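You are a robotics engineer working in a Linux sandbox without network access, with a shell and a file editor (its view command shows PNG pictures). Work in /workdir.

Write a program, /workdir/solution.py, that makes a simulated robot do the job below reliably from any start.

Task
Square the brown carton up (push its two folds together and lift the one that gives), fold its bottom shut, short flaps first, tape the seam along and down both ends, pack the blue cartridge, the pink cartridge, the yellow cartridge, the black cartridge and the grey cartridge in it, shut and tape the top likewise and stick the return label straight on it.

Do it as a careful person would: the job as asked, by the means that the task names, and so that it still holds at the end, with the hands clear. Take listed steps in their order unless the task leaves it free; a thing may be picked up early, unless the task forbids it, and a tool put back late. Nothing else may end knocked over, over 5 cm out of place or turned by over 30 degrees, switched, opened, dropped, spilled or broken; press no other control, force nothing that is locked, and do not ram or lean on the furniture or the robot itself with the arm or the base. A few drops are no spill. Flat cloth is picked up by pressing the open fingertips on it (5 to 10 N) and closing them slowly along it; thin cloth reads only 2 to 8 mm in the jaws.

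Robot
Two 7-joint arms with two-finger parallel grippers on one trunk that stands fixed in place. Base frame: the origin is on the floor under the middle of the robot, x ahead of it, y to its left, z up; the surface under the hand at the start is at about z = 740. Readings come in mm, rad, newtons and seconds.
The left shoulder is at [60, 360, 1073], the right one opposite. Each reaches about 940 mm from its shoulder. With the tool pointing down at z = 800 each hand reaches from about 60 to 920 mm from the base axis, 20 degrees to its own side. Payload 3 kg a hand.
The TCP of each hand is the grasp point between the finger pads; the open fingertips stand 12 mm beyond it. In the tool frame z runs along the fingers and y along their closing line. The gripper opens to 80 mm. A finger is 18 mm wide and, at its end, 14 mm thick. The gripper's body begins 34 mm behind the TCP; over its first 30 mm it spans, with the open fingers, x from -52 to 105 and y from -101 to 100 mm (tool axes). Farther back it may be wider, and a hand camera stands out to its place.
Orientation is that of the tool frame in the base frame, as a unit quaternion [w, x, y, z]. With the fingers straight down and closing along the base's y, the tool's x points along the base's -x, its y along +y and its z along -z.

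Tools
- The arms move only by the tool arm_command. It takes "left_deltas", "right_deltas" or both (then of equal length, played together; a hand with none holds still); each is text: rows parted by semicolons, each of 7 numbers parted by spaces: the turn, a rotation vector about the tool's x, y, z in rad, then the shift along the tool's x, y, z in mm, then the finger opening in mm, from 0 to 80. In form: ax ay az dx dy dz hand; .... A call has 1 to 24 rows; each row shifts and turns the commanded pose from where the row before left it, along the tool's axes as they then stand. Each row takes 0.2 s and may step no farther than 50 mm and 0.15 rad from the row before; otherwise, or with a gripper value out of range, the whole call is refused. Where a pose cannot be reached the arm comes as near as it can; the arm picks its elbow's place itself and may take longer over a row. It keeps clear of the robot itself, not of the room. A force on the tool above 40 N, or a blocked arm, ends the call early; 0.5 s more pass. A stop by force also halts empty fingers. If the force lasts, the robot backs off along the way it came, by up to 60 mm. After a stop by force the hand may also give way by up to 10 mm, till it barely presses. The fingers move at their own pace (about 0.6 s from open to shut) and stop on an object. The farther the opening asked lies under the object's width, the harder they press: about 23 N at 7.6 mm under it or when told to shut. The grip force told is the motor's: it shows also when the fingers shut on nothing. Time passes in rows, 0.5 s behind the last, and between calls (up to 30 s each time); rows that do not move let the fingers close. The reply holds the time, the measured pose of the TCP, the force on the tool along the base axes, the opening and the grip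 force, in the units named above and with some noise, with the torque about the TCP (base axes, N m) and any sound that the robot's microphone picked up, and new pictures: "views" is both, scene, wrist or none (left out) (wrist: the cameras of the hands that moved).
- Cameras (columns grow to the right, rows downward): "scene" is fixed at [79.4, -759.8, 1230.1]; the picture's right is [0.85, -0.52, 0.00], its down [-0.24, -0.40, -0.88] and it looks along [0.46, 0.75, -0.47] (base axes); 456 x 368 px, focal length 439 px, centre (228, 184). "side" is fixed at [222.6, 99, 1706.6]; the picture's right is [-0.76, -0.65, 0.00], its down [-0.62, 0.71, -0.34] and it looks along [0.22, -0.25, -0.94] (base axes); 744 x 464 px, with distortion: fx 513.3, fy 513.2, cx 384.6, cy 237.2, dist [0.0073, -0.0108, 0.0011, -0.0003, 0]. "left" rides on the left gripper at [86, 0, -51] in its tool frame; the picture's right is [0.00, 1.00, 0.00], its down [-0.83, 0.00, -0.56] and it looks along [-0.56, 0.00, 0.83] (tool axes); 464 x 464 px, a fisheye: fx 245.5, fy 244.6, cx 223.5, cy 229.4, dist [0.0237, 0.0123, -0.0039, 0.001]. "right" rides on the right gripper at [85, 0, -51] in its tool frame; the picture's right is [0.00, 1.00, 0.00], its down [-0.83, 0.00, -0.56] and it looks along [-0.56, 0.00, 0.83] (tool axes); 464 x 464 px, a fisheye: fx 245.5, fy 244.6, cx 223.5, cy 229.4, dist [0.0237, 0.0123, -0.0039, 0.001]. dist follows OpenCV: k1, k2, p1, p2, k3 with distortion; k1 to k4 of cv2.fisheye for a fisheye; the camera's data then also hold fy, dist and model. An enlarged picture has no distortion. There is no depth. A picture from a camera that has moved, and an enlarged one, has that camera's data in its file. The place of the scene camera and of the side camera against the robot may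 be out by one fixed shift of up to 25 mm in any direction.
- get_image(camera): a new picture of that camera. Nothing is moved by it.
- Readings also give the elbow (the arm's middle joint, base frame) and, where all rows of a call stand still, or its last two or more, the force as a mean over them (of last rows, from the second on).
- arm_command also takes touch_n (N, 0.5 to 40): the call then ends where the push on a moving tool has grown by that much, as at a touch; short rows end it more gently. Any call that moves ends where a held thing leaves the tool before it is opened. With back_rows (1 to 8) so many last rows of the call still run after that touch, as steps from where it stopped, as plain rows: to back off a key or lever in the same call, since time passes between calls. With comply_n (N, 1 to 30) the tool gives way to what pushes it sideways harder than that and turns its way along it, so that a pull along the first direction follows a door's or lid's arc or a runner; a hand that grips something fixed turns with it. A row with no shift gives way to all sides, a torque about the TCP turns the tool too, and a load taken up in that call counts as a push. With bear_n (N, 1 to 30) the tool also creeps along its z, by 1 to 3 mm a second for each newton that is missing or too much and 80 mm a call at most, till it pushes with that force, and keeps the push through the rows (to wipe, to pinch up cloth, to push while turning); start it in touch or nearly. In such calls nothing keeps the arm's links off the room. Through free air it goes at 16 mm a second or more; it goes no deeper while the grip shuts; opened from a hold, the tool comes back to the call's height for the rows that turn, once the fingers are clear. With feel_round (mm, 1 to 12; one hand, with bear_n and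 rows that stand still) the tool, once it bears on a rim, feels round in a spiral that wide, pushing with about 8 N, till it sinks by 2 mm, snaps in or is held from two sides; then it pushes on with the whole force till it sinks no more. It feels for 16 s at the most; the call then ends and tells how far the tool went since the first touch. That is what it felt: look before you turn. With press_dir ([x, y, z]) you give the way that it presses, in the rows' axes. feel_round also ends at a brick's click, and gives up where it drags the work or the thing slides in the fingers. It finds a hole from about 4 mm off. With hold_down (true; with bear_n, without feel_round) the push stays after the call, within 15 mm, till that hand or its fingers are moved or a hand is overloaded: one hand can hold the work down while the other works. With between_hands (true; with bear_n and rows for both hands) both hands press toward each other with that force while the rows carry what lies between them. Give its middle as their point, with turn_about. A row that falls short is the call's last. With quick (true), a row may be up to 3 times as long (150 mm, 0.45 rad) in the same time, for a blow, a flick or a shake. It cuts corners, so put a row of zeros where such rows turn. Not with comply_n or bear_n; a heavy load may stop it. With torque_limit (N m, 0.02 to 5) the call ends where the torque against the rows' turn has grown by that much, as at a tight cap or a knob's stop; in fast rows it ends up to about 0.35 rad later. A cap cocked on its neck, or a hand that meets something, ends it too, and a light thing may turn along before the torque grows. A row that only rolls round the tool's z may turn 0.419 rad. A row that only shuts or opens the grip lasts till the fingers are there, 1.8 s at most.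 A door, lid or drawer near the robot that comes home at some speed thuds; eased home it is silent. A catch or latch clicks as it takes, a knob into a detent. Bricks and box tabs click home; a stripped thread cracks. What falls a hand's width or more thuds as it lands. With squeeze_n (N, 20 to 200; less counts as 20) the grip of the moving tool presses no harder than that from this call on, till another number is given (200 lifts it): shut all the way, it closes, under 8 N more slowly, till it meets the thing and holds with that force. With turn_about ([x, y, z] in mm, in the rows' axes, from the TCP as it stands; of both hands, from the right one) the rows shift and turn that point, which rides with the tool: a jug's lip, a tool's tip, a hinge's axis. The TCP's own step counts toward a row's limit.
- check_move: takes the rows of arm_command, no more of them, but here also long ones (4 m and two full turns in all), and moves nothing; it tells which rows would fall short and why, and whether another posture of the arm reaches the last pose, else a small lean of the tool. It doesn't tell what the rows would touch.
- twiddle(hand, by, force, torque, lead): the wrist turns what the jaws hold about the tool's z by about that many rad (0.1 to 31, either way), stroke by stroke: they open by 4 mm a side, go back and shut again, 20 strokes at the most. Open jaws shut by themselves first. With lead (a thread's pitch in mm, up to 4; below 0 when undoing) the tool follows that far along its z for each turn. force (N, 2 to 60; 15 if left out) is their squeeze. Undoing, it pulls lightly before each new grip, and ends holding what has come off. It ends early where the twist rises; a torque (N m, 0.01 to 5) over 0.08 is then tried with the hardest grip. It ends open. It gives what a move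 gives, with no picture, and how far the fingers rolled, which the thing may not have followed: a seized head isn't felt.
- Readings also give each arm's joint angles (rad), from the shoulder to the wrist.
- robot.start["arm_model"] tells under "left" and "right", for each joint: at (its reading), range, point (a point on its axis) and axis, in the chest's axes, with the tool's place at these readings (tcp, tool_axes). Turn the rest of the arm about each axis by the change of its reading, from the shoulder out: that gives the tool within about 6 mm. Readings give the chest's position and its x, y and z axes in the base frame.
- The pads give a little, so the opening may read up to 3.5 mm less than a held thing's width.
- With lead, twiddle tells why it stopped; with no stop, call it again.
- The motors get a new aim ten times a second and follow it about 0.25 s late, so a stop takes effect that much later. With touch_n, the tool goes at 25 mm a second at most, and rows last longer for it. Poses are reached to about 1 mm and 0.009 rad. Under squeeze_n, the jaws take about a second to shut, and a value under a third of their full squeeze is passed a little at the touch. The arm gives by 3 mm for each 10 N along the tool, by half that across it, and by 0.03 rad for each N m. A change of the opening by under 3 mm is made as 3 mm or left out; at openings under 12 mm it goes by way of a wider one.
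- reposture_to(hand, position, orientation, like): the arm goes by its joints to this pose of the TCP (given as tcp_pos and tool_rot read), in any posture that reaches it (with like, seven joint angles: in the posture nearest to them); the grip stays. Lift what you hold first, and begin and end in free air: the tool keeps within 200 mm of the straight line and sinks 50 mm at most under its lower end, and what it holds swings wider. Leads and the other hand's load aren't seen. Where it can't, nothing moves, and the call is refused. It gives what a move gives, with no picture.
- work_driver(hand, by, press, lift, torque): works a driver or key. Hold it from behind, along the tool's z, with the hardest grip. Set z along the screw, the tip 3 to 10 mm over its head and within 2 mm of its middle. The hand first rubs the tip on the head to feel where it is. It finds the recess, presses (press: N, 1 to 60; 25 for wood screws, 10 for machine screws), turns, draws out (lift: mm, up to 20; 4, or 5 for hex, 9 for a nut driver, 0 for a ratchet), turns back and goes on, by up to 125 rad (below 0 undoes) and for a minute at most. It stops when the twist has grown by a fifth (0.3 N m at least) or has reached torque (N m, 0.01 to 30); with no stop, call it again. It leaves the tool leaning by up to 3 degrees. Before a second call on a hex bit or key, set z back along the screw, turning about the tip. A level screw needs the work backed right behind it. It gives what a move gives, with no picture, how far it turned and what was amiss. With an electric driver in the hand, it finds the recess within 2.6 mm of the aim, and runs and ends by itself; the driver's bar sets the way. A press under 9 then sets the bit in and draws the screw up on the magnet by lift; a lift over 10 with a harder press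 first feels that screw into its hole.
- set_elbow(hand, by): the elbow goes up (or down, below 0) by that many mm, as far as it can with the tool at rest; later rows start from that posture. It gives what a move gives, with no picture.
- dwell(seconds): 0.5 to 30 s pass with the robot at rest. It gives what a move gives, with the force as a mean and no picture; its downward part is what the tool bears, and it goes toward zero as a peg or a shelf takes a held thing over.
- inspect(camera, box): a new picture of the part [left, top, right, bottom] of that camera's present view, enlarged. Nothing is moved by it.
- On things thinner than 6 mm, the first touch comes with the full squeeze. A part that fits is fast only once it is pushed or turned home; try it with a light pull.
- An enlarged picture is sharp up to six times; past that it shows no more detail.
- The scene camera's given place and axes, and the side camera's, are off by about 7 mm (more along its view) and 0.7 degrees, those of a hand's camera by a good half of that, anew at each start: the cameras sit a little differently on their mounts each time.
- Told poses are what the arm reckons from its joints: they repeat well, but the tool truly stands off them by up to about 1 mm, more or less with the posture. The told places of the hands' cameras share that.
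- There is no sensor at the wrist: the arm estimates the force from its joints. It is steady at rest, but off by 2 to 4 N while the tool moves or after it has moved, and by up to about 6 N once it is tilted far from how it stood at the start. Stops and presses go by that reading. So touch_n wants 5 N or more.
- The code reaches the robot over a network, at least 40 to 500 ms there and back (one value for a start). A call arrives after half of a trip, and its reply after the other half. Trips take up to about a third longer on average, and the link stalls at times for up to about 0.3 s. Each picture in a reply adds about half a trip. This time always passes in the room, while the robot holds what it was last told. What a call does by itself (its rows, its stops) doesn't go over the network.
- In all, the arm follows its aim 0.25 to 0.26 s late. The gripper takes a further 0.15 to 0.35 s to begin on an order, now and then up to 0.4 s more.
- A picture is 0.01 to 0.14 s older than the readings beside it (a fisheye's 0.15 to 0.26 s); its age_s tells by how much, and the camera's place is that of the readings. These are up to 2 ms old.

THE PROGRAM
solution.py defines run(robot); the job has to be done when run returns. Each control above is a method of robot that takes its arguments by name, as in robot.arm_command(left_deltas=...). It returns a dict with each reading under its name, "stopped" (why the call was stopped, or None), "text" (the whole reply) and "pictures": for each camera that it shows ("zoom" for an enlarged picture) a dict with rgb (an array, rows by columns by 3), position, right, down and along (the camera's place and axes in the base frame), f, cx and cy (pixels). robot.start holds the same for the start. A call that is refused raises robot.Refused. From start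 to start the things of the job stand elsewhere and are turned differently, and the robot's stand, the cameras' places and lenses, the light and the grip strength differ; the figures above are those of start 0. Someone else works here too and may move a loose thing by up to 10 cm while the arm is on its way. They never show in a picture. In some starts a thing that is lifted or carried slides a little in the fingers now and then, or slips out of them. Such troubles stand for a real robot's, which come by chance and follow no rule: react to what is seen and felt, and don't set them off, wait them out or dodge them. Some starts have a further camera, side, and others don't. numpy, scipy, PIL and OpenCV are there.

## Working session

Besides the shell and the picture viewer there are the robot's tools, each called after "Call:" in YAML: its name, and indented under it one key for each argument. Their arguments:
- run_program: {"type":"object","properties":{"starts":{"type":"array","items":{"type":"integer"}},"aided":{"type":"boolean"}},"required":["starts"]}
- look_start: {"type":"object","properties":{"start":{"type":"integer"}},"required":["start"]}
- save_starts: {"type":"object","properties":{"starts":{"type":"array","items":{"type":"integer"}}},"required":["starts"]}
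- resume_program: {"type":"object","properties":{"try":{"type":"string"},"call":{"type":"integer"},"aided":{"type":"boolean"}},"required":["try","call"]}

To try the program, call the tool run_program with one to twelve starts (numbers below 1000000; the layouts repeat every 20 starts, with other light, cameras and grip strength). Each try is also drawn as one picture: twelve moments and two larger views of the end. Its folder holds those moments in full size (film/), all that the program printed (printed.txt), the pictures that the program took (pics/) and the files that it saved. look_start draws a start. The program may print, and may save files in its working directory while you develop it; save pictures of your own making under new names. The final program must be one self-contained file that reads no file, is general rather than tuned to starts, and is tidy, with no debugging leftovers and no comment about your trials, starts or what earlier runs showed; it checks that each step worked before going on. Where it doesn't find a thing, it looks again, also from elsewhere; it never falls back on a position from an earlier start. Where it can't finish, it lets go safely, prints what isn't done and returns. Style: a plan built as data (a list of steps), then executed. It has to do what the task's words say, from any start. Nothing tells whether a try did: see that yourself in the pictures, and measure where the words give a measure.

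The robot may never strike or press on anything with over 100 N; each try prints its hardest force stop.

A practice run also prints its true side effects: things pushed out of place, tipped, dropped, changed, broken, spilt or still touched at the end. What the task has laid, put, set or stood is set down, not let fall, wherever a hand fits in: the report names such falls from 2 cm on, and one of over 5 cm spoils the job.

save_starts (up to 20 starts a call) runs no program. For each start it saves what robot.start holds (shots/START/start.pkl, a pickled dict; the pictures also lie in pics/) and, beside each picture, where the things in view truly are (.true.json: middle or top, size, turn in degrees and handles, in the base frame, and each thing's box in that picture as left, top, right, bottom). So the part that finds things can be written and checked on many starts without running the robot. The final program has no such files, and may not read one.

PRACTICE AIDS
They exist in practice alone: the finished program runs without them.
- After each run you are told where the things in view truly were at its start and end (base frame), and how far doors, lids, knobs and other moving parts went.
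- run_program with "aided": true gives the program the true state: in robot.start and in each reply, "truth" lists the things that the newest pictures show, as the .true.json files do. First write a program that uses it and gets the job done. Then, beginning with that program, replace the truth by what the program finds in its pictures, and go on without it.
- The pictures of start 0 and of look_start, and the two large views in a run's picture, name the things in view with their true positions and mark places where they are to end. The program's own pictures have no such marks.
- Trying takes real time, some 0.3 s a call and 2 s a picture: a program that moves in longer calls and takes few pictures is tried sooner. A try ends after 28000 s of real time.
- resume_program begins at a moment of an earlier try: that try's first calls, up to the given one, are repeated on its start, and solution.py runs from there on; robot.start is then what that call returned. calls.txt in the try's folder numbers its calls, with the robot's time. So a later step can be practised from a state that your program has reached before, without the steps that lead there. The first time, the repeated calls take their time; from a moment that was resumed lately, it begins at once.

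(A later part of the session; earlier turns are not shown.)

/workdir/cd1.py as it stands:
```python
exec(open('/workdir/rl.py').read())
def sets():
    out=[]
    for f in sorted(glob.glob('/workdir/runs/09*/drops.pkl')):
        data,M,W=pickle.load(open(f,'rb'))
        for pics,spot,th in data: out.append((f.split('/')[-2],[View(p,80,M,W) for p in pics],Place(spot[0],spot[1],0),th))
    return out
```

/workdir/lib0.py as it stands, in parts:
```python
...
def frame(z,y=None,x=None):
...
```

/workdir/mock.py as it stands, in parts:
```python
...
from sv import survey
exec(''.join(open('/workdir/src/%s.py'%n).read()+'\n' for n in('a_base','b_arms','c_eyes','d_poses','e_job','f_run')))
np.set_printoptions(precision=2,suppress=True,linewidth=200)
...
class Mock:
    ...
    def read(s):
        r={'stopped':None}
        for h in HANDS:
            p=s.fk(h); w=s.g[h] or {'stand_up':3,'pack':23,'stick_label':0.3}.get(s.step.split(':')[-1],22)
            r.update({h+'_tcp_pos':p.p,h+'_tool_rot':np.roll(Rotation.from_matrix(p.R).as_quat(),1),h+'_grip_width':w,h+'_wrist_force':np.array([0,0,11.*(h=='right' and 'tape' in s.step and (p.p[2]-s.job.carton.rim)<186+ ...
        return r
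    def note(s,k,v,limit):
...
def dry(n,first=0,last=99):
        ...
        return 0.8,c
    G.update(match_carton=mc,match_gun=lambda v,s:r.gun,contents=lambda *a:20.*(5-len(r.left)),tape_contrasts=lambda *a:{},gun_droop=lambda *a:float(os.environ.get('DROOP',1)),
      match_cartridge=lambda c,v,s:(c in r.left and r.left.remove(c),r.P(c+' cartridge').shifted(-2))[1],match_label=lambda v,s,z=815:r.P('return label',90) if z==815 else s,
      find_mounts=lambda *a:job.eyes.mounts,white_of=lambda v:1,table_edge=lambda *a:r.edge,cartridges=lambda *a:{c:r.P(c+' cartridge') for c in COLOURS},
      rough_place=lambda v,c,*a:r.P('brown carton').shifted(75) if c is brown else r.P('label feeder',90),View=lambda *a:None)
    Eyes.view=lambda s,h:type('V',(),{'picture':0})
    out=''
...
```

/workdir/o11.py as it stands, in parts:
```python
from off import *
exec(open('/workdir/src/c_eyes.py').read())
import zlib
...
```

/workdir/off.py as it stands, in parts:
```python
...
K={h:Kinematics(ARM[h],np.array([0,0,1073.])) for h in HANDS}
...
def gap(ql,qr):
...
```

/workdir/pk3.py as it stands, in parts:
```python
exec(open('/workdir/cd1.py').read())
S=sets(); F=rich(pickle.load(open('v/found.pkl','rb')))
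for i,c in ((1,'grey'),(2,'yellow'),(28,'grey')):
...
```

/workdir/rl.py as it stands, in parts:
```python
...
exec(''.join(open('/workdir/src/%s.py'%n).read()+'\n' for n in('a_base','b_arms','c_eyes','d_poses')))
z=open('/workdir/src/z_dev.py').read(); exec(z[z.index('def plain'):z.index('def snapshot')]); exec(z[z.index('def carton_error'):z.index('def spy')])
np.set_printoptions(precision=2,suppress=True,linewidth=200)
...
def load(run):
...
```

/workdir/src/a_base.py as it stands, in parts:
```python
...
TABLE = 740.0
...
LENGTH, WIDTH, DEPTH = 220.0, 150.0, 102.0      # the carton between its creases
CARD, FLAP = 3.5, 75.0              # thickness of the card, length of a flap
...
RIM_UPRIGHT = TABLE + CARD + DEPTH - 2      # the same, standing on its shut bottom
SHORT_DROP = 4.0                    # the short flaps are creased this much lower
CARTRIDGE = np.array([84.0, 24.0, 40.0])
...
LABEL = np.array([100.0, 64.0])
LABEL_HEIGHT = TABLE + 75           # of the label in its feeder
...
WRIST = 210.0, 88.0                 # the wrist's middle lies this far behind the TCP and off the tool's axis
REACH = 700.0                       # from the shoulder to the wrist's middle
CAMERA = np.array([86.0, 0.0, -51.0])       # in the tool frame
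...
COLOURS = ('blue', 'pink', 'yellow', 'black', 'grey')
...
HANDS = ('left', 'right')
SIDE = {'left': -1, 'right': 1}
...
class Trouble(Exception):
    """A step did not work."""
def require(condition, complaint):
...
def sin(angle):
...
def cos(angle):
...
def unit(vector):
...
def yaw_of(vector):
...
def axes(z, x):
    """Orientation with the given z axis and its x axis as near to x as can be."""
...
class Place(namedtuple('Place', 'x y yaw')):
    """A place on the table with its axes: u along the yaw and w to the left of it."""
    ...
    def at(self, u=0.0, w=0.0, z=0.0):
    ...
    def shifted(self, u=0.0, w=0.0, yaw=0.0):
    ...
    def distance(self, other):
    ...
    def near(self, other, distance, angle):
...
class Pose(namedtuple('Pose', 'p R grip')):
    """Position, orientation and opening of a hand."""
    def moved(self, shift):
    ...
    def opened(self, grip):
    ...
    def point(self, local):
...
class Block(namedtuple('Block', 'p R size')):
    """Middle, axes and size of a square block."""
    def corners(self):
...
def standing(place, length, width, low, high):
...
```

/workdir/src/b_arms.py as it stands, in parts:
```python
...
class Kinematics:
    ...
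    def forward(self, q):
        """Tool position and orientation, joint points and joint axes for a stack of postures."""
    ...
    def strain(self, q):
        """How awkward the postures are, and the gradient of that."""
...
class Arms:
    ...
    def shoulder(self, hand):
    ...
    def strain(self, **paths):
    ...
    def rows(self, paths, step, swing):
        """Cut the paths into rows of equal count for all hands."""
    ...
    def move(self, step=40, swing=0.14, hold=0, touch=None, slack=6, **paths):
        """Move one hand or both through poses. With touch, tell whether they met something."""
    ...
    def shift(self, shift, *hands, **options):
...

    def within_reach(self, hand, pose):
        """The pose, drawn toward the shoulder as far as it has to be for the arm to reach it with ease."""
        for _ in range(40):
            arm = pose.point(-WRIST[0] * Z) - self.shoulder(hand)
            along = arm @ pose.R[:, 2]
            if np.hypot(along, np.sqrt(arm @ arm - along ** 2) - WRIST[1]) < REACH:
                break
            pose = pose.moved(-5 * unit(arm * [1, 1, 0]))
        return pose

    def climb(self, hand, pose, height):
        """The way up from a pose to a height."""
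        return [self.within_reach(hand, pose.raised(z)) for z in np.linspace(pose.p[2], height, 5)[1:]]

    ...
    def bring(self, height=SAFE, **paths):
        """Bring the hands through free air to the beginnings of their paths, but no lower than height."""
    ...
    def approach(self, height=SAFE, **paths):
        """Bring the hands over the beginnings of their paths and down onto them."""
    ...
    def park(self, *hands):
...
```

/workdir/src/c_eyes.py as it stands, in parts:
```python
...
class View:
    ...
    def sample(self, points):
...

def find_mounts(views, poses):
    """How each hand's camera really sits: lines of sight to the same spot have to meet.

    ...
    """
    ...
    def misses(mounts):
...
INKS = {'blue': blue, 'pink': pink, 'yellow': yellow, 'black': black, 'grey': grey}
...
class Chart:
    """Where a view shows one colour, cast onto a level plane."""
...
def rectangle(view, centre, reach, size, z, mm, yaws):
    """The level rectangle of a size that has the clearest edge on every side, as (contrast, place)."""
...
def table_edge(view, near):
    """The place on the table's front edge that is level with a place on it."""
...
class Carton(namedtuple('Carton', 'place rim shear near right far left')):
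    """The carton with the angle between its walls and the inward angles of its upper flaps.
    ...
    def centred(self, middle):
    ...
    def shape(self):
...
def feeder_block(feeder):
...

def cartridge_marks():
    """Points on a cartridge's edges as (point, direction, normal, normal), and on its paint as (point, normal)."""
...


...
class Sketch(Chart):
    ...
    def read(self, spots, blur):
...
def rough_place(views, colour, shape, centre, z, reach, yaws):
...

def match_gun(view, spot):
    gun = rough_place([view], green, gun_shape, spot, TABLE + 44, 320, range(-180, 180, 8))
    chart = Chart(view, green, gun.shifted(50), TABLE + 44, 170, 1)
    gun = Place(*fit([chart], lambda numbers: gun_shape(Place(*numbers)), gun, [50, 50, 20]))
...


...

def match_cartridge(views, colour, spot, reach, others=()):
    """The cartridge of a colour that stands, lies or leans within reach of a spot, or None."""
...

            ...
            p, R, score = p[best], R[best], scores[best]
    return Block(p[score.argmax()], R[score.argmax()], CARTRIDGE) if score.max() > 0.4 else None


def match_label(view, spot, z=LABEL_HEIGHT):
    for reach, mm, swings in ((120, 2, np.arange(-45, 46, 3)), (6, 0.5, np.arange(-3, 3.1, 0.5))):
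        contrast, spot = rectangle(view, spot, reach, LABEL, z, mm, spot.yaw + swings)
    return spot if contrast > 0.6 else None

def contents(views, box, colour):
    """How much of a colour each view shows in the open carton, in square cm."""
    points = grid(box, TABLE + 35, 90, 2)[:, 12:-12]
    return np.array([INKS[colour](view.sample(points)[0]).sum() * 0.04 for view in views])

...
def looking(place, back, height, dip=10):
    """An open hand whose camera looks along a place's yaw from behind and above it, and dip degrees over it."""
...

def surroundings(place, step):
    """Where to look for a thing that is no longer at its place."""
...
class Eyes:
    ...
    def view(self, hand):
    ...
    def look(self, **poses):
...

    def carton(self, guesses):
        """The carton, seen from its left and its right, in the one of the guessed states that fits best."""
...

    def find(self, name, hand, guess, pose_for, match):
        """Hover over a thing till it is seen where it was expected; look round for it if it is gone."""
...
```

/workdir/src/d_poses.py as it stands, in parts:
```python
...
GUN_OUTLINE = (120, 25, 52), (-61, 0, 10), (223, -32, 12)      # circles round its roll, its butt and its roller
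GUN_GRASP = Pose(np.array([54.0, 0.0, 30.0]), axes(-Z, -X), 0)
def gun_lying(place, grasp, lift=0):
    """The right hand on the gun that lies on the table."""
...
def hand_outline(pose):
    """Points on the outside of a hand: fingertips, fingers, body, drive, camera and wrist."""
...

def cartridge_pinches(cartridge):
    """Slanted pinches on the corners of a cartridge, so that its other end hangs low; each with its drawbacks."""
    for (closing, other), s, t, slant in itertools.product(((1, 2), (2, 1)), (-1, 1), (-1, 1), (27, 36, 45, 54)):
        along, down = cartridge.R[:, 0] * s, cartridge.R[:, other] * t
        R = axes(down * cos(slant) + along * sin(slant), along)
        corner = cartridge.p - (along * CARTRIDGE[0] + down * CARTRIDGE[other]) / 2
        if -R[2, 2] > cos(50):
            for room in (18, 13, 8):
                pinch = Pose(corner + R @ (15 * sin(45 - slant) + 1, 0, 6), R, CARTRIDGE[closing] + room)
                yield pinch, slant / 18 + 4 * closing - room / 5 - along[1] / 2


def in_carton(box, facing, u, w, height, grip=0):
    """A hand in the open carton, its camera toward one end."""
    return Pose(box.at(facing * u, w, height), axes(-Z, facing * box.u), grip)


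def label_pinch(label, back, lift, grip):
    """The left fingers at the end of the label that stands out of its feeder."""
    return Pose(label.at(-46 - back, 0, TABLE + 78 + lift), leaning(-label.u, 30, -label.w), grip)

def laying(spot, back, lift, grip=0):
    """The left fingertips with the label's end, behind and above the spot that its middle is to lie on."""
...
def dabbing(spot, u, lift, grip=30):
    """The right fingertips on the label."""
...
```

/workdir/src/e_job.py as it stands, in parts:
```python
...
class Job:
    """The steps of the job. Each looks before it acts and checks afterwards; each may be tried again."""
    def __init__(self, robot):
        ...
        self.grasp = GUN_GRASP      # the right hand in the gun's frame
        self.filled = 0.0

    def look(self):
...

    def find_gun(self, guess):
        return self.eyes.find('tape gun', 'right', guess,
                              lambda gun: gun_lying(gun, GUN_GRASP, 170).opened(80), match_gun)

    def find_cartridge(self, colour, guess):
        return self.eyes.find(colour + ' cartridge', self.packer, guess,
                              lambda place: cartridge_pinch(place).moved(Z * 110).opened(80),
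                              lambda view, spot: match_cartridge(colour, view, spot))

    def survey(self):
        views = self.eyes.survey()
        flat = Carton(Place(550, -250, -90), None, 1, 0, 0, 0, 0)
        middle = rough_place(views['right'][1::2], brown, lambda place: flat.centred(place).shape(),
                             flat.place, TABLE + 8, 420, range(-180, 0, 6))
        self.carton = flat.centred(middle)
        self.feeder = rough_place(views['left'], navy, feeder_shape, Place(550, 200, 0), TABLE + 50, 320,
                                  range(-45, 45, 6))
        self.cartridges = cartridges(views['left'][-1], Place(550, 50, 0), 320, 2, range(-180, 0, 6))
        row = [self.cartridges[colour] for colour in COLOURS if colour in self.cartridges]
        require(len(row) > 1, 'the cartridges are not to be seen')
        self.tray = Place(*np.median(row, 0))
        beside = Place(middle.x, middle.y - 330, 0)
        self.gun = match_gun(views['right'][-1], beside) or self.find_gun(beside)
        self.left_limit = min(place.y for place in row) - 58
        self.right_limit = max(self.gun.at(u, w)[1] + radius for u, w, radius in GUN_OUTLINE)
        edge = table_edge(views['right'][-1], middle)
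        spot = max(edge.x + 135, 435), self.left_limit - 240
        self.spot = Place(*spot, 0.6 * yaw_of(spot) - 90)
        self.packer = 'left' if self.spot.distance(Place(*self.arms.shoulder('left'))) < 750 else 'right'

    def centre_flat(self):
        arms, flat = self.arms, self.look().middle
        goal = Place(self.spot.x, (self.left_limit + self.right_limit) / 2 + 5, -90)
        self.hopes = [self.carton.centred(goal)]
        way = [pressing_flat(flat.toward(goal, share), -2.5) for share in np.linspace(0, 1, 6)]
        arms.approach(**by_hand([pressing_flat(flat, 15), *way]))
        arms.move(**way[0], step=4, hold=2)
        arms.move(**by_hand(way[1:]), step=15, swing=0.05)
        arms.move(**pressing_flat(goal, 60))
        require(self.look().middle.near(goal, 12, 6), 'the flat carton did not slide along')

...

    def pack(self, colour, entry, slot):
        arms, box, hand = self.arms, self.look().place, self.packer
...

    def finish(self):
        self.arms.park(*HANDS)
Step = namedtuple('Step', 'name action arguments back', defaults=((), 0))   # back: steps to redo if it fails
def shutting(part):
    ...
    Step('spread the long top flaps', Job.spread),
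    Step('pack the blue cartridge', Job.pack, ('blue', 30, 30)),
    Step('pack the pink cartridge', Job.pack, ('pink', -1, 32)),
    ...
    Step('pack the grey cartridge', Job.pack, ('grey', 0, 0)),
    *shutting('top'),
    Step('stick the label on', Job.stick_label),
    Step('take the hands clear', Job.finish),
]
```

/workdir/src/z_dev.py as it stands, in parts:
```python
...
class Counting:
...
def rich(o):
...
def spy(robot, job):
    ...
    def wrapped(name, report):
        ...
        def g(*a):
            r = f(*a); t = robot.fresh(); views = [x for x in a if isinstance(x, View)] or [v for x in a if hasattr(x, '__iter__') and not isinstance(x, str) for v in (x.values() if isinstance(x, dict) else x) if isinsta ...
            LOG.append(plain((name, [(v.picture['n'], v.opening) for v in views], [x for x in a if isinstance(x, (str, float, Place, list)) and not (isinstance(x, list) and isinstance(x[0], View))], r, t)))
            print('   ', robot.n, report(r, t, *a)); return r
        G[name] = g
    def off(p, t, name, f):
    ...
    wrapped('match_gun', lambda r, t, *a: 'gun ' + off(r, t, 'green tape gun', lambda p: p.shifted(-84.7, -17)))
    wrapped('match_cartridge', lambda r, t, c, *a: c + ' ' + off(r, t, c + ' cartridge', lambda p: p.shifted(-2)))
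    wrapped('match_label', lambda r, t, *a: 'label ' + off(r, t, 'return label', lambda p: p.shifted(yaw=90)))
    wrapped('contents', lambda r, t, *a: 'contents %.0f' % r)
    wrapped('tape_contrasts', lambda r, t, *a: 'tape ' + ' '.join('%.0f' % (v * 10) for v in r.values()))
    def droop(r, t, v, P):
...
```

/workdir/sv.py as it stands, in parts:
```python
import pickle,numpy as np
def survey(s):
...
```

```bash
cd /workdir && ls -t *.py | head -12; tail -45 solution.py; grep -h "left the tool" runs/08[59]*/printed.txt | grep -v Could | cut -c1-90
```

```text
pk3.py
pk2.py
pk1.py
lb1.py
cd3.py
cd2.py
cd1.py
solution.py
x1.py
mock.py
off.py
t6.py
    """The left fingers at the end of the label that stands out of its feeder."""
    return Pose(label.at(-46 - back, 0, TABLE + 78 + lift), leaning(-label.u, 30, -label.w), grip)


def laying(spot, back, lift, grip=0):
    """The left fingertips with the label's end, behind and above the spot that its middle is to lie on."""
    return pose_with(TIP * Z, spot.at(-back, 0, RIM_UPRIGHT + CARD + lift), leaning(-spot.u, 45, -spot.w), grip)


def dabbing(spot, u, lift, grip=30):
    """The right fingertips on the label."""
    return tips_on(spot.at(u, 0, RIM_UPRIGHT + CARD + lift), leaning(spot.u, 25, spot.u), grip, Z)



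import pickle
def run(robot):
    arms = Arms(robot); eyes = Eyes(robot, arms); eyes.survey(); hand = 'left'; arms.park('right'); data = []
    rng = np.random.default_rng(int(abs(robot.start['left_tcp_pos'][0]) * 10)); th = {}
    def shoot(spot):
        pics = []
        for k, (dx, dy) in enumerate(((-75, -10), (0, 85), (75, -10))):
            pose = arms.within_reach(hand, looking(Place(spot[0] + dx, spot[1] + dy, 90), 0, 245, 0))
            if k == 0: arms.bring(900, left=[pose])
            arms.move(left=pose, slack=80)
            r = robot.get_image(camera=hand); pics.append(r['pictures'][hand]); th.update({t['name']: t for t in r['truth']})
        data.append((pics, spot, dict(th)))
        pickle.dump((data, eyes.mounts[hand], eyes.whites[hand]), open('drops.pkl', 'wb'))
    arms.bring(left=[looking(Place(550, 30, 90), 0, 330, 0)]); th.update({t['name']: t for t in robot.get_image(camera=hand)['truth']})
    shoot(th['black cartridge']['centre'])
    for c in ('grey', 'black', 'grey', 'black', 'yellow', 'blue', 'grey', 'black'):
        t = th[c + ' cartridge']
        place = Place(*t['centre'][:2], wrap(t['yaw'] + 90, 180) - 90); along = place.u * np.sign(place.u[1])
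        side = t['tilt'] > 60 and t['centre'][2] < 765
        if 20 < t['tilt'] and not side: continue
        pinch = Pose(place.at(z=t['centre'][2] + (10 if side else 17)) - rng.uniform(5, 32) * along, leaning(-along, 0, along), 54 if side else 40)
        try:
            arms.bring(900, left=[pinch]); arms.move(left=pinch.moved(Z * 40))
            if arms.move(left=pinch, step=8, touch=8): arms.shift(Z * 60, hand); continue
            arms.grip(hand, 0)
            p = pinch.moved(Z * rng.uniform(45, 130) + np.r_[rng.normal(0, 8, 2), 0])
            arms.move(left=p._replace(R=turn(along, rng.normal(0, 22)) @ turn(np.cross(along, Z), rng.normal(0, 25)) @ turn(Z, rng.normal(0, 15)) @ p.R, grip=0), slack=80)
        except Trouble: pass
        arms.grip(hand, 60); arms.rise(hand, height=960); shoot(t['centre'])
    print(' '.join('%s%d' % (n[:2], t['tilt']) for _, _, T in data[1:] for n, t in T.items() if n in ('black cartridge', 'grey cartridge')))
   318 l [571  41 931] F[-1  0  1] g0.0 stopped in row 4 (left hand): the held thing left 
   212 r [ 523 -584  930] F[0 3 0] g0.0 stopped in row 6 (right hand): the held thing left
   362 r [613 -38 830] F[0 0 1] g0.0 stopped in row 5 (right hand): the held thing left th
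```

```bash
cd /workdir && cat > pk4.py <<'EOF'
exec(open('/workdir/cd1.py').read())
src=open('src/c_eyes.py').read(); f=src[src.index('def match_cartridge'):src.index('def match_label')]
exec(f.replace("Block(p[score.argmax()], R[score.argmax()], CARTRIDGE) if score.max() > 0.4 else None","Block(p[score.argmax()], R[score.argmax()], CARTRIDGE), float(score.max())"))
import multiprocessing as mp,time
S=sets(); F=rich(pickle.load(open('v/found.pkl','rb')))
def one(i):
    n,V,spot,th=S[i]; out=[]
    T={c:np.array(th[c+' cartridge']['centre']) for c in COLOURS}
    for c in ('black','grey'):
        others=[F[i].get(k) or Block(T[k],np.eye(3),CARTRIDGE) for k in COLOURS if k!=c]
        d=np.hypot(*(T[c][:2]-spot.at()[:2])); t0=time.time()
        if d<70: out.append((c,'T',round(match_cartridge(V,c,spot,90,others)[1],2),round(time.time()-t0,1)))
        else:
            b,s=match_cartridge(V,c,spot,90,others)
            if np.linalg.norm(b.p-T[c])>45: out.append((c,'F',round(s,2),0))
    return out
with mp.Pool(2) as P: R=sum(P.map(one,range(len(S)),1),[])
for c in('black','grey'):
    for k in 'TF': print(c,k,sorted(r[2] for r in R if r[:2]==(c,k)))
print(np.mean([r[3] for r in R if r[3]]))
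EOF
time python3 pk4.py
```

```text
black T [0.47, 0.54, 0.55, 0.56, 0.56, 0.57, 0.57, 0.6, 0.63, 0.63, 0.64, 0.64, 0.65, 0.66, 0.67, 0.67, 0.68, 0.69, 0.69, 0.71, 0.73]
black F [0.18, 0.21, 0.22, 0.23, 0.24, 0.38]
grey T [0.5, 0.57, 0.57, 0.58, 0.6, 0.61, 0.64, 0.66, 0.66, 0.68, 0.69, 0.7, 0.71, 0.72, 0.73, 0.73, 0.75, 0.76, 0.76, 0.78]
grey F [0.32, 0.32, 0.37, 0.38, 0.39, 0.42, 0.42]
2.6975609756097563
real	1m26.547s
user	2m44.519s
sys	0m1.658s
```

```bash
cd /workdir && python3 - <<'EOF'
def sub(f,a,b,cnt=1):
    s=open(f).read(); assert a in s,(f,a[:60]); open(f,'w').write(s.replace(a,b,cnt))
def between(f,a,b,new):
    s=open(f).read(); i=s.index(a); j=s.index(b,i) if b else len(s); open(f,'w').write(s[:i]+new+s[j:])
a,c,d,e='src/a_base.py','src/c_eyes.py','src/d_poses.py','src/e_job.py'
sub(a,"SHORT_DROP =","FLOOR = TABLE + 2 * CARD            # inside the upright carton\nSHORT_DROP =")
sub(c,"score.max() > 0.4 else","score.max() > 0.45 else")
between(c,"    def find(self",None,'''    def scan(self, hand, poses):
        poses = [self.arms.within_reach(hand, pose) for pose in poses]
        self.arms.bring(**{hand: poses})
        views = []
        for pose in poses:
            self.arms.move(**{hand: pose}, slack=60)
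            views.append(self.view(hand))
        return views

    def find(self, name, hand, guess, poses_for, match, near=15):
        """Hover over a thing till it is seen where it was expected; look round for it if it is gone."""
        spots = surroundings(guess, 110)
        for _ in range(8):
            require(spots, 'the %s is not to be seen' % name)
            spot = spots.pop(0)
            place = match(self.scan(hand, poses_for(spot)), spot)
            if place and place.near(spot, near, 10):
                return place
            if place:
                spots.insert(0, place)
        raise Trouble('the %s does not stay in its place' % name)
''')
sub(c,'''def match_gun(view, spot):
    gun = rough_place([view], green, gun_shape, spot, TABLE + 44, 320, range(-180, 180, 8))
    chart = Chart(view, green,''','''def match_gun(views, spot):
    gun = rough_place(views, green, gun_shape, spot, TABLE + 44, 320, range(-180, 180, 8))
    chart = Chart(views[-1], green,''')
sub(c,"def match_label(view, spot, z=LABEL_HEIGHT):","def match_label(views, spot, z=LABEL_HEIGHT):")
sub(c,"contrast, spot = rectangle(view, spot, reach, LABEL, z, mm, spot.yaw + swings)","contrast, spot = max(rectangle(view, spot, reach, LABEL, z, mm, spot.yaw + swings) for view in views)")
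sub(c,'''    """How much of a colour each view shows in the open carton, in square cm."""''','''    """How much of a colour the views show in the open carton, in square cm."""''')
sub(c,"return np.array([INKS[colour](view.sample(points)[0]).sum() * 0.04 for view in views])","return np.mean([INKS[colour](view.sample(points)[0]).sum() * 0.04 for view in views])")
sub(c,'''def surroundings(''','''def from_above(hand, spot):
    """Three looks straight down from round a spot, with the hand just higher than the open carton."""
    spot = spot._replace(yaw=-90 * SIDE[hand])
    return [looking(spot.shifted(u, w), 0, 285, 0) for u, w in ((-15, -85), (95, 0), (-15, 85))]


def surroundings(''')
sub(c,'''def cartridge_marks():''','''def cartridge_shape(place):
    return [standing(place, *CARTRIDGE[:2], TABLE, TABLE + CARTRIDGE[2]).corners()]


def cartridge_marks():''')
between(d,'def cartridge_pinches(','def label_pinch','''def cartridge_pinches(cartridge):
    """Pinches on the corners of a cartridge, each with its drawbacks. With a slant, its other end hangs low."""
    slants = {27: 0, 36: 1, 45: 2, 54: 3, 18: 4, 9: 6, 0: 7}
    for (closing, other), s, t, slant in itertools.product(((1, 2), (2, 1)), (-1, 1), (-1, 1), slants):
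        along, down = cartridge.R[:, 0] * s, cartridge.R[:, other] * t
        R = axes(down * cos(slant) + along * sin(slant), along * cos(slant) - down * sin(slant))
        p = cartridge.p - (along * CARTRIDGE[0] + down * CARTRIDGE[other]) / 2 + R @ (15 * sin(45 - slant) + 1, 0, 6)
        if -R[2, 2] > cos(50) and (cartridge.p - p) @ R[:, 2] > 10:
            for room in (18, 13, 8):
                yield Pose(p, R, CARTRIDGE[closing] + room), slants[slant] + 4 * closing - room / 5 - along[1] / 2


def in_carton(box, hand, held, w, lift=0, grip=0):
    """A hand as deep in the open carton as it fits with the cartridge that is given in its frame."""
    height = max(TABLE + 75, FLOOR + 1 + held.corners()[:, 2].max())
    u = np.clip(9 - held.p[0], -45, -7)
    return Pose(box.at(SIDE[hand] * u, w, height + lift), axes(-Z, SIDE[hand] * box.u), grip)


''')
sub(e,"        self.filled = 0.0\n",'''        self.loose = {}             # the cartridges that are still to be packed, by colour
        self.shown = {}             # how much of each colour the carton showed before that cartridge was taken
        self.misses = []            # pinches that did not work
        self.rows = {-1: 0, 1: 0}   # widths of the cartridges along the two long walls
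        self.gap = {-1: WIDTH / 2, 1: WIDTH / 2}        # how far the room between them reaches toward each wall
''')
between(e,"    def find_gun(","    def centre_flat",'''    def find_gun(self, guess):
        return self.eyes.find('tape gun', 'right', guess,
                              lambda gun: [gun_lying(gun, GUN_GRASP, 170).opened(80)], match_gun)

    def note_cartridge(self, views, colour, spot, reach):
        others = [other for name, other in self.loose.items() if other and name != colour]
        cartridge = match_cartridge(views, colour, spot, reach, others)
        self.loose[colour] = cartridge or self.loose[colour]
        return cartridge and Place(*cartridge.p[:2], 0)

    def find_cartridge(self, colour):
        """Find a cartridge, and see how those next to it lie."""
        def match(views, spot):
            for name, other in self.loose.items():
                if name != colour and other and spot.distance(Place(*other.p)) < 95:
                    self.note_cartridge(views, name, Place(*other.p[:2], 0), 30)
            return self.note_cartridge(views, colour, spot, 90)

        guess = Place(*self.loose[colour].p[:2], 0) if self.loose[colour] else self.tray
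        self.eyes.find(colour + ' cartridge', self.packer, guess, lambda spot: from_above(self.packer, spot), match, 45)

    def survey(self):
        views = self.eyes.survey()
        flat = Carton(Place(550, -250, -90), None, 1, 0, 0, 0, 0)
        middle = rough_place(views['right'][1::2], brown, lambda place: flat.centred(place).shape(),
                             flat.place, TABLE + 8, 420, range(-180, 0, 6))
        self.carton = flat.centred(middle)
        self.feeder = rough_place(views['left'], navy, lambda place: [feeder_block(place).corners()],
                                  Place(550, 200, 0), TABLE + 50, 320, range(-45, 45, 6))
        bright = [rough_place(views['left'][-1:], ink, cartridge_shape, Place(550, 50, 0), TABLE + 40, 320,
                              range(-180, 0, 15)) for ink in (blue, pink, yellow)]
        self.tray = Place(*np.median(bright, 0)[:2], 0)
        self.loose = dict.fromkeys(COLOURS)
        row = [self.note_cartridge(views['left'][1::2], colour, self.tray, 200) for colour in COLOURS]
        require(sum(map(bool, row)) > 2, 'the cartridges are not to be seen')
        beside = Place(middle.x, middle.y - 330, 0)
        self.gun = match_gun(views['right'][-1:], beside) or self.find_gun(beside)
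        self.left_limit = min(place.y for place in row if place) - 58
        self.right_limit = max(self.gun.at(u, w)[1] + radius for u, w, radius in GUN_OUTLINE)
        edge = table_edge(views['right'][-1], middle)
        spot = max(edge.x + 135, 435), self.left_limit - 240
        self.spot = Place(*spot, 0.6 * yaw_of(spot) - 90)
        self.packer = 'left' if self.spot.distance(Place(*self.arms.shoulder('left'))) < 750 else 'right'

''')
between(e,"    def pack(self","    def finish",'''    def best_pinch(self, colour):
        """The best pinch on a cartridge, and how clear it is of the things around."""
        around = [other for name, other in self.loose.items() if other and name != colour]
        around += [feeder_block(self.feeder), standing(self.tray, 2000, 2000, 0, TABLE),
                   standing(self.carton.place, LENGTH + 2 * CARD, WIDTH + 2 * CARD, TABLE, RIM_UPRIGHT + FLAP)]
        options = []
        for pinch, drawback in cartridge_pinches(self.loose[colour]):
            clearance = min(thing.clearance(hand_outline(pinch)) for thing in around)
            drawback += 5 * sum(np.linalg.norm(miss.point(-50 * Z) - pinch.point(-50 * Z)) < 12 for miss in self.misses)
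            options.append((drawback - 2 * min(clearance, 4), clearance, pinch))
        options = sorted(options, key=lambda option: option[0])[:20]
        return min(options, key=lambda option: option[0] + self.arms.strain(**{self.packer: option[2:]}))[1:]

    def take_cartridge(self, colour, pinch):
        """Pinch a cartridge and lift it. Returns how it sits in the hand."""
        arms, hand, cartridge = self.arms, self.packer, self.loose[colour]
        self.misses.append(pinch)
        arms.approach(**{hand: [pinch.moved(Z * 45), pinch]})
        if arms.move(**{hand: pinch}, step=5, touch=8):
            require(arms.pose(hand).p[2] < pinch.p[2] + 5, 'the fingers met something on their way down')
            arms.shift(Z * 1.5, hand)
        held = Block((cartridge.p - arms.pose(hand).p) @ pinch.R, pinch.R.T @ cartridge.R, CARTRIDGE)
        require(abs(arms.grip(hand, 0) - np.ptp(held.corners()[:, 1])) < 4, 'the cartridge is not between the fingers')
        self.misses = []

        def put_back():
            if arms.grip(hand, 0) < 10:
                self.loose[colour] = cartridge._replace(p=arms.pose(hand).point(held.p))
            else:
                arms.approach(**{hand: [pinch.moved(Z * 30).opened(0)]})
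                arms.move(**{hand: pinch.opened(0)}, step=4, touch=6)

        self.put_back = put_back
        arms.shift(Z * 50, hand, step=12)
        return held

    def stow(self, held):
        """Lower the held cartridge between the others, push those toward the long walls with it and let it go."""
        arms, hand, box = self.arms, self.packer, self.carton.place
        _, width, _ = np.ptp(held.corners(), axis=0)
        limit = 44.5 - width / 2                        # the fingers keep clear of the walls
        entry = np.clip((self.gap[1] - self.gap[-1]) / 2, -limit, limit)
        pushes = held.corners()[:, 2].max() > 48        # low enough not to tip the others over
        arms.approach(**{hand: [in_carton(box, hand, held, entry, 50), in_carton(box, hand, held, entry)]})
        for w in np.clip(entry + np.array([0, 5, -5, 10, -10]), -limit, limit):
            arms.move(**{hand: in_carton(box, hand, held, w, 45)}, step=10)
            if not arms.move(**{hand: in_carton(box, hand, held, w, 3)}, step=5, touch=7):
                break
        for side in (-1, 1) if self.rows[-1] else (-1,):
            room = WIDTH / 2 - 2 - self.rows[side] if pushes else self.gap[side] - 3
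            w = side * min(limit, room - width / 2)
            arms.move(**{hand: in_carton(box, hand, held, w, 3)}, step=6)
            self.gap[side] = side * w + width / 2
        arms.move(**{hand: in_carton(box, hand, held, w)}, step=3, hold=1)
        require(arms.width(hand) > width - 4, 'the cartridge has slipped')
        self.put_back = None
        self.rows[side] += width
        self.gap[side] -= width
        arms.grip(hand, width + 9)
        arms.move(**{hand: in_carton(box, hand, held, w / 2, 60, width + 9)}, step=15)

    def note_packed(self):
        """Look into the carton, and strike off the cartridges that have turned up in it."""
        box = self.look().place
        for colour in list(self.loose):
            shown = contents(self.eyes.views.values(), box, colour)
            if shown > self.shown.get(colour, np.inf) + 5:
                del self.loose[colour]

    def pack(self, colour):
        """Pack a cartridge; if another one hems it in, that one goes first."""
        self.note_packed()
        while colour in self.loose:
            self.arms.park(*set(HANDS) - {self.packer})
            self.find_cartridge(colour)
            pinches = {name: self.best_pinch(name) for name, other in self.loose.items()
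                       if other and np.linalg.norm(other.p - self.loose[colour].p) < 75}
            taken = colour if pinches[colour][0] > -1 else max(pinches, key=lambda name: pinches[name][0])
            self.shown = {taken: contents(self.eyes.views.values(), self.carton.place, taken)}
            self.stow(self.take_cartridge(taken, pinches[taken][1]))
            self.note_packed()
            require(taken not in self.loose, 'the %s cartridge is not to be seen in the carton' % taken)

    def label_spot(self):
        """On the nearer long flap, along the seam."""
        return self.carton.place.shifted(w=-44)

    def lay_label(self):
        arms = self.arms
        self.look()
        spot = self.label_spot()
        if match_label(self.eyes.views.values(), spot, RIM_UPRIGHT + CARD):
            return
        arms.park('right')
        label = self.eyes.find('label', 'left', self.feeder.shifted(-33), lambda place: [looking(place, 125, 275)],
                               match_label)
        pinch = [label_pinch(label, *way) for way in ((19, 22, 40), (0, 0, 40), (-2, 3, 25), (-3, 7, 12), (-3, 13, 0))]
        arms.approach(TABLE + 260, left=pinch)
        arms.move(left=pinch[1], step=8, hold=1)
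        arms.move(left=pinch[2:], hold=5)
        arms.move(left=[label_pinch(label, -10, 42, 0), label_pinch(label, -30, 107, 0)], step=5, hold=2)
        arc = [laying(spot, np.sqrt(92 ** 2 - lift ** 2) - 50, lift) for lift in (72, 62, 50, 40, 30, 20, 12)]
        arms.approach(TABLE + 260, left=[laying(spot, 20, 95), *arc])
        arms.move(left=arc, step=5, hold=2)
        arms.approach(TABLE + 260, right=[dabbing(spot, 30, 20), dabbing(spot, -48, 0)])
        arms.move(right=[dabbing(spot, 30, lift) for lift in DAB[:-1]], step=4, hold=1)
        arms.move(left=laying(spot, 42, 14, 8), step=2, hold=5)
        arms.move(left=[laying(spot, 60, 14, 8), laying(spot, 80, 40, 8)], step=3, hold=2)
        arms.move(left=laying(spot, 160, 200, 8))
        arms.shift(Z * 12, 'right')
        arms.move(right=[dabbing(spot, u, lift) for u in (10, -10, -30, -48) for lift in DAB], step=25)

    def find_label(self):
        spot = self.label_spot()
        views = self.eyes.scan('right', [looking(spot.shifted(yaw=105), 30, 330)])
        label = match_label(views, spot, RIM_UPRIGHT + CARD)
        require(label, 'the label is not on the carton')
        return label

    def press_label(self):
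        arms = self.arms
        arms.park('left')
        label = self.find_label()
        arms.approach(TABLE + 260, right=[dabbing(label, 40, 15, 10), dabbing(label, -48, 0)])
        for grip, spots in ((10, (40, 18, -4, -26, -48)), (40, (-48, -26, -4, 18, 40))):
            arms.move(right=dabbing(label, spots[0], 8, grip), step=8, hold=4)
            arms.move(right=[dabbing(label, u, lift, grip) for u in spots for lift in DAB], step=25)
        require(self.find_label().near(self.label_spot(), 25, 8), 'the label does not lie straight on the carton')

''')
between(e,"    Step('pack the blue","    *shutting('top')","    *(Step('pack the %s cartridge' % colour, Job.pack, (colour,)) for colour in COLOURS),\n")
sub(e,"    Step('stick the label on', Job.stick_label),\n","    Step('lay the label on the carton', Job.lay_label),\n    Step('press the label down', Job.press_label, back=1),\n")
sub(d,"def dabbing(","DAB = 5, 2.5, 0.5, -1.5, -3.5, -3.5, 5      # heights of the fingertips in one gentle press\n\n\ndef dabbing(")
z='src/z_dev.py'
between(z,"    wrapped('match_cartridge'","    wrapped('tape_contrasts'",'''    def cart(r, t, v, c, spot, reach, *a):
        T = t.get(c + ' cartridge')
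        if not r: return c + ' NOT FOUND %s' % (T and T['centre'])
        if reach != 90 and T and np.linalg.norm(r.p - T['centre']) < 6: return None
        return '%s %s tilt %.0f err %s' % (c, r.p.round(), np.degrees(np.arccos(min(1, abs(r.R[2, 2])))), T and r.p - T['centre'])
    wrapped('match_cartridge', cart)
    wrapped('match_label', lambda r, t, *a: 'label ' + off(r, t, 'return label', lambda p: p.shifted(yaw=90)))
    def inside(r, t, v, b, c):
        if c not in job.shown: return None
        d = {k: np.array(t[k + ' cartridge']['centre']) - b.at() for k in COLOURS if k + ' cartridge' in t}
        return 'contents %s %.0f ' % (c, r - job.shown[c]) + ' '.join('%s(%.0f %.0f%s)' % (k[:3], x @ b.u, x @ b.w, ' z%.0f' % x[2] if abs(x[2] - 767) > 2 else '') for k, x in d.items() if np.hypot(*x[:2]) < 120)
    wrapped('contents', inside)
''')
sub(z,"print('   ', robot.n, report(r, t, *a)); return r","m = report(r, t, *a)\n            if m: print('   ', robot.n, m)\n            return r")
sub(z,"[v for x in a if hasattr(x, '__iter__') and not isinstance(x, str) for v","[v for x in a if hasattr(x, '__iter__') and not isinstance(x, (str, tuple)) for v")
sub(z,"not (isinstance(x, list) and isinstance(x[0], View))","not (isinstance(x, list) and x and isinstance(x[0], View))")
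m='mock.py'
sub(m,"'stick_label':0.3","'lay_label':0.3")
sub(m,"contents=lambda *a:20.*(5-len(r.left)),","contents=lambda v,b,c:20.*(c not in r.left),")
between(m,"      match_cartridge=","      find_mounts",'''      match_cartridge=lambda v,c,*a:standing(r.P(c+' cartridge').shifted(-2),84,24,743,783),match_label=lambda v,s,z=815:r.P('return label',90) if z==815 else s if 'press' in r.step else None,
''')
sub(m,"    out=''\n","""    out=''; take=Job.take_cartridge
    def tk(j,c,p):
        if p.grip<41 or abs(p.R[2,2]+0.891)>0.01 or p.R[1,0]<0: r.note('pinch%d_%d'%(p.grip,np.degrees(np.arccos(-p.R[2,2]))*np.sign(p.R[1,0])),0,1)
        r.left.remove(c); return take(j,c,p)
    Job.take_cartridge=tk
""")
sub(m,"r.P('brown carton').shifted(75) if c is brown else","r.P('brown carton').shifted(75) if c is brown else r.P('pink cartridge') if c is not navy else")
EOF
time python3 mock.py 2>&1 | tail -45
```

```text
0 edge 246 spot 435 -227 gap 477 t1211  
    13 limitl+4@453=2 shortl@453=-41 shortl@458=-42 limitl+4@458=2
1 edge 249 spot 435 -325 gap 513 t1235  
    2 gunr=7 | 25 limitr+4@506=5
2 edge 296 spot 435 -282 gap 462 t1213  
    25 limitr+4@506=4
3 edge 445 spot 580 -256 gap 506 t1231  
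    17 leafr=17 | 24 limitl-7@481=2
4 edge 348 spot 483 -229 gap 516 t1215  
    
5 edge 297 spot 435 -365 gap 504 t1236  
    13 cartonr@458=14
6 edge 348 spot 483 -291 gap 456 t1233  
    
7 edge 346 spot 481 -293 gap 444 t1235  
    11 gunr=5 | 17 leafr=24 | 24 limitl-7@481=2
8 edge 250 spot 435 -304 gap 482 t1237  
    1 box-edge=-17 | 2 gunr=7 | 19 leafr=24 | 25 limitr+4@502=6 limitr+4@506=4
9 edge 297 spot 435 -266 gap 476 t1212  
    17 leafl=16 | 25 limitr+4@506=5
10 edge 252 spot 435 -284 gap 474 t1211  
    13 limitl+4@453=2 shortl@453=-14 limitl+4@458=2 | 25 limitr+4@506=4
11 edge 299 spot 435 -321 gap 482 t1237  
    1 box-tray=4 box-edge=-6 | 25 limitr+4@506=5
13 edge 247 spot 435 -171 gap 502 t563 FAIL 13:pack the left hand fell short of its pose 
    2 gunr=7 | 13 limitl+4@453=2 shortl@453=-99
12 edge 245 spot 435 -291 gap 499 t1235  
    2 gunr=7 | 13 cartonr@458=14 | 17 leafr=16 | 25 limitr+4@502=6 limitr+4@506=4
14 edge 349 spot 484 -262 gap 477 t1233  
    
15 edge 245 spot 435 -313 gap 503 t1237  
    2 gunr=7 | 25 limitr+4@502=6 limitr+4@506=4
16 edge 442 spot 577 -274 gap 484 t1232  
    
17 edge 349 spot 484 -266 gap 477 t1234  
    
18 edge 297 spot 435 -258 gap 437 t1212  
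    1 box-gun=7 | 2 gunr=4 | 17 limitl+4@453=3 limitl+4@458=3 | 25 limitr+4@506=5
19 edge 250 spot 435 -228 gap 475 t1212  
    13 limitl+4@453=2 shortl@453=-41 shortl@458=-42 limitl+4@458=2
real	2m25.101s
user	4m40.928s
sys	0m0.220s
```

```bash
cd /workdir && sed -n '453p;458p;481p;502p;506p' src/e_job.py; python3 - <<'EOF'
from off import *
k=K['left']; print(k.low,k.high)
for q4 in (2.2,2.4,2.5,2.6,k.high[3]-0.15,k.high[3]):
    out=[]
    for q5,q6 in ((0,1),(0,2),(1.2,1.5),(-1.2,1.5)):
        p,R,pts,_=k.forward(np.array([[0,0.2,0,q4,q5,q6,0]])); P=Pose(p[0],R[0],0)
        arm=P.point(-WRIST[0]*Z)-k.points[0]; al=arm@P.R[:,2]; out.append(round(np.hypot(al,np.sqrt(arm@arm-al**2)-WRIST[1])))
    print(round(q4,2),out)
EOF
```

```text
            self.find_cartridge(colour)
            self.stow(self.take_cartridge(taken, pinches[taken][1]))
        arms.approach(TABLE + 260, left=[laying(spot, 20, 95), *arc])
        arms.approach(TABLE + 260, right=[dabbing(label, 40, 15, 10), dabbing(label, -48, 0)])
        require(self.find_label().near(self.label_spot(), 25, 8), 'the label does not lie straight on the carton')
[-2.86 -1.73 -2.86  0.1  -2.86 -0.58 -3.65] [2.86 1.73 2.86 3.04 2.86 3.12 2.08]
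2.2 [470, 472, 441, 441]
2.4 [414, 415, 381, 381]
2.5 [384, 386, 349, 350]
2.6 [354, 355, 318, 318]
2.89 [263, 265, 225, 225]
3.04 [214, 216, 177, 177]
```

```bash
cd /workdir && cat > ed.py <<'EOF'
def sub(f,a,b,cnt=1):
    s=open(f).read(); assert a in s,(f,a[:60]); open(f,'w').write(s.replace(a,b,cnt))
def between(f,a,b,new):
    s=open(f).read(); i=s.index(a); j=s.index(b,i) if b else len(s); open(f,'w').write(s[:i]+new+s[j:])
A,B,C,D,E,F,ZD=['/workdir/src/%s.py'%n for n in('a_base','b_arms','c_eyes','d_poses','e_job','f_run','z_dev')]
EOF
python3 - <<'EOF'
from ed import *
sub(A,"REACH = 700.0                       # from","REACH = 300.0, 700.0                # from")
between(B,"    def within_reach","    def climb",'''    def within_reach(self, hand, pose):
        """The pose, moved toward the shoulder or away from it as far as it takes for the arm to reach it with ease."""
        for _ in range(40):
            arm = pose.point(-WRIST[0] * Z) - self.shoulder(hand)
            along = arm @ pose.R[:, 2]
            span = np.hypot(along, np.sqrt(arm @ arm - along ** 2) - WRIST[1])
            if REACH[0] < span < REACH[1]:
                break
            pose = pose.moved(5 * np.sign(np.mean(REACH) - span) * unit(arm * [1, 1, 0]))
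        return pose

''')
sub(C,"0, 285, 0) for u, w in ((-15, -85), (95, 0), (-15, 85))","0, 292, 0) for u, w in ((-10, -80), (90, 0), (-10, 80))")
EOF
time python3 mock.py 2>&1 | tail -45
```

```text
0 edge 246 spot 435 -227 gap 477 t1215  
    24 gap=8
1 edge 249 spot 435 -325 gap 513 t1238  
    2 gunr=7 | 24 gap=27
2 edge 296 spot 435 -282 gap 462 t1217  
    24 gap=19
3 edge 445 spot 580 -256 gap 506 t1231  
    17 leafr=17 | 24 limitl-7@481=2
4 edge 348 spot 483 -229 gap 516 t1217  
    24 gap=30
5 edge 297 spot 435 -365 gap 504 t1238  
    13 cartonr@458=14
6 edge 348 spot 483 -291 gap 456 t1235  
    
7 edge 346 spot 481 -293 gap 444 t1236  
    11 gunr=5 | 17 leafr=24 | 24 limitl-7@481=2
8 edge 250 spot 435 -304 gap 482 t1242  
    1 box-edge=-17 | 2 gunr=7 | 19 leafr=24 | 24 gap=23
9 edge 297 spot 435 -266 gap 476 t1216  
    17 leafl=16 | 24 gap=15
10 edge 252 spot 435 -284 gap 474 t1215  
    24 limitl-7@481=2 gap=19
11 edge 299 spot 435 -321 gap 482 t1241  
    1 box-tray=4 box-edge=-6 | 24 gap=26
12 edge 245 spot 435 -291 gap 499 t1239  
    2 gunr=7 | 13 cartonr@458=14 | 17 leafr=16 | 24 gap=20
13 edge 247 spot 435 -171 gap 502 t1128 FAIL 24:lay_label the left hand fell short of its pose 
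    2 gunr=7 | 24 shortl@476=-52 limitl-6@476=2
14 edge 349 spot 484 -262 gap 477 t1234  
    24 gap=30
15 edge 245 spot 435 -313 gap 503 t1241  
    2 gunr=7 | 24 gap=25
16 edge 442 spot 577 -274 gap 484 t1232  
    
17 edge 349 spot 484 -266 gap 477 t1235  
    
18 edge 297 spot 435 -258 gap 437 t1216  
    1 box-gun=7 | 2 gunr=4 | 24 gap=14
19 edge 250 spot 435 -228 gap 475 t1217  
    24 limitl-7@481=2 gap=9
real	2m28.625s
user	4m54.919s
sys	0m0.242s
```

```bash
cd /workdir && python3 - <<'EOF'
from ed import *
sub(A,"REACH = 300.0, 700.0                # from","REACH = 700.0                       # from")
between(B,"    def within_reach","    def climb",'''    def within_reach(self, hand, pose):
        """The pose, drawn toward the shoulder as far as it has to be for the arm to reach it with ease."""
        for _ in range(40):
            arm = pose.point(-WRIST[0] * Z) - self.shoulder(hand)
            along = arm @ pose.R[:, 2]
            if np.hypot(along, np.sqrt(arm @ arm - along ** 2) - WRIST[1]) < REACH:
                break
            pose = pose.moved(-5 * unit(arm * [1, 1, 0]))
        return pose

''')
between(C,"def from_above","def surroundings","")
sub(C,"    def carton(self, guesses):",'''    def from_above(self, hand, spot):
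        """Three looks straight down from round a spot, with the hand just higher than the open carton."""
        options = [[looking(spot._replace(yaw=-yaw * SIDE[hand]).shifted(u, w), 0, 292, 0)
                    for u, w in ((-10, -80), (90, 0), (-10, 80))] for yaw in (135, 90, 45, 0)]
        return min(options, key=lambda poses: round(self.arms.strain(**{hand: poses})))

    def carton(self, guesses):''')
sub(E,"""        self.eyes.find(colour + ' cartridge', self.packer, guess, lambda spot: from_above(self.packer, spot), match, 45)""","""        self.eyes.find(colour + ' cartridge', self.packer, guess,
                       lambda spot: self.eyes.from_above(self.packer, spot), match, near=45)""")
EOF
DBG=leafr python3 mock.py 3 12 last=17 | head -20; DBG=cartonr python3 mock.py 5 12 last=13| head; DBG=leafl python3 mock.py 9 last=17 | head -5
```

```text
17:pack leafr 22 [-0.1  -0.4   0.    2.44  0.    1.1  -0.09] [ 0.61  0.69 -0.09  1.87  1.01  0.55  1.24] [ 480.  400. 1090.] [613.   -17.25 790.21]
17:pack leafr 16 [-0.1  -0.4   0.    2.44  0.    1.1  -0.09] [ 0.6   0.72 -0.08  1.86  1.02  0.54  1.23] [ 480.  400. 1090.] [613.   -17.25 780.21]
17:pack leafr 16 [-0.1  -0.4   0.    2.44  0.    1.1  -0.09] [ 0.6   0.71 -0.08  1.86  1.01  0.54  1.23] [ 480.  400. 1090.] [613.   -17.25 780.21]
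17:pack leafr 16 [-0.1  -0.4   0.    2.44  0.    1.1  -0.09] [ 0.59  0.71 -0.07  1.86  1.01  0.53  1.23] [ 480.  400. 1090.] [613.   -17.25 780.21]
17:pack leafr 16 [-0.1  -0.4   0.    2.44  0.    1.1  -0.09] [ 0.59  0.71 -0.07  1.86  1.01  0.53  1.23] [ 480.  400. 1090.] [613.   -17.25 780.21]
17:pack leafr 22 [-0.1  -0.4   0.    2.44  0.    1.1  -0.09] [ 0.59  0.69 -0.07  1.87  0.99  0.54  1.25] [ 480.  400. 1090.] [613.   -17.25 790.21]
12 edge 245 spot 435 -291 gap 499 t833  
    2 gunr=7 | 13 cartonr@459=14 | 15 limitr-6@459=2 shortr@459=-20 | 17 leafr=16
17:pack leafr 23 [-0.1  -0.4   0.    2.44  0.    1.1  -0.09] [ 0.59  1.21 -0.34  0.96  0.94  0.94  1.58] [ 480.  400. 1090.] [785.75   7.82 790.21]
17:pack leafr 17 [-0.1  -0.4   0.    2.44  0.    1.1  -0.09] [ 0.58  1.23 -0.32  0.95  0.93  0.92  1.58] [ 480.  400. 1090.] [785.75   7.82 780.21]
17:pack leafr 17 [-0.1  -0.4   0.    2.44  0.    1.1  -0.09] [ 0.57  1.23 -0.31  0.95  0.92  0.92  1.58] [ 480.  400. 1090.] [785.75   7.82 780.21]
17:pack leafr 17 [-0.1  -0.4   0.    2.44  0.    1.1  -0.09] [ 0.56  1.23 -0.3   0.95  0.9   0.92  1.59] [ 480.  400. 1090.] [785.75   7.82 780.21]
17:pack leafr 17 [-0.1  -0.4   0.    2.44  0.    1.1  -0.09] [ 0.56  1.23 -0.29  0.95  0.89  0.91  1.59] [ 480.  400. 1090.] [785.75   7.82 780.21]
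17:pack leafr 23 [-0.1  -0.4   0.    2.44  0.    1.1  -0.09] [ 0.56  1.2  -0.29  0.97  0.88  0.92  1.59] [ 480.  400. 1090.] [785.75   7.82 790.21]
3 edge 445 spot 580 -256 gap 506 t839  
    17 nor_sink=4 leafr=17
13:pack cartonr 14 [-0.1  -0.4   0.    2.44  0.    1.1  -0.09] [0.41 0.4  0.41 2.44 1.47 0.2  0.83] [ 480.  400. 1090.] [391.25 -27.18 790.21]
13:pack cartonr 14 [-0.1  -0.4   0.    2.44  0.    1.1  -0.09] [0.44 0.43 0.37 2.42 1.53 0.2  0.77] [ 480.  400. 1090.] [391.25 -27.18 780.21]
13:pack cartonr 14 [-0.1  -0.4   0.    2.44  0.    1.1  -0.09] [0.46 0.43 0.36 2.42 1.53 0.21 0.77] [ 480.  400. 1090.] [391.25 -27.18 780.21]
13:pack cartonr 14 [-0.1  -0.4   0.    2.44  0.    1.1  -0.09] [0.49 0.42 0.33 2.42 1.54 0.22 0.77] [ 480.  400. 1090.] [391.25 -27.18 780.21]
13:pack cartonr 14 [-0.1  -0.4   0.    2.44  0.    1.1  -0.09] [0.52 0.42 0.3  2.42 1.55 0.23 0.77] [ 480.  400. 1090.] [391.25 -27.18 780.21]
13:pack cartonr 14 [-0.1  -0.4   0.    2.44  0.    1.1  -0.09] [0.54 0.39 0.28 2.44 1.51 0.25 0.82] [ 480.  400. 1090.] [391.25 -27.18 790.21]
12 edge 245 spot 435 -291 gap 499 t622  
    2 gunr=7 | 13 cartonr@459=14
13:pack cartonr 14 [-0.1  -0.4   0.    2.44  0.    1.1  -0.09] [0.41 0.31 0.25 2.56 1.53 0.31 0.68] [ 480.  400. 1090.] [ 395.69 -101.21  790.21]
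13:pack cartonr 14 [-0.1  -0.4   0.    2.44  0.    1.1  -0.09] [0.44 0.34 0.23 2.54 1.57 0.31 0.63] [ 480.  400. 1090.] [ 395.69 -101.21  780.21]
9 edge 297 spot 435 -266 gap 476 t673 FAIL 15:pack the left hand fell short of its pose 
    13 shortl@459=-9 limitl-6@459=2 | 14 limitl+7@459=2 | 15 shortl@454=-219 limitl+1@454=2 limitl-7@454=2
```

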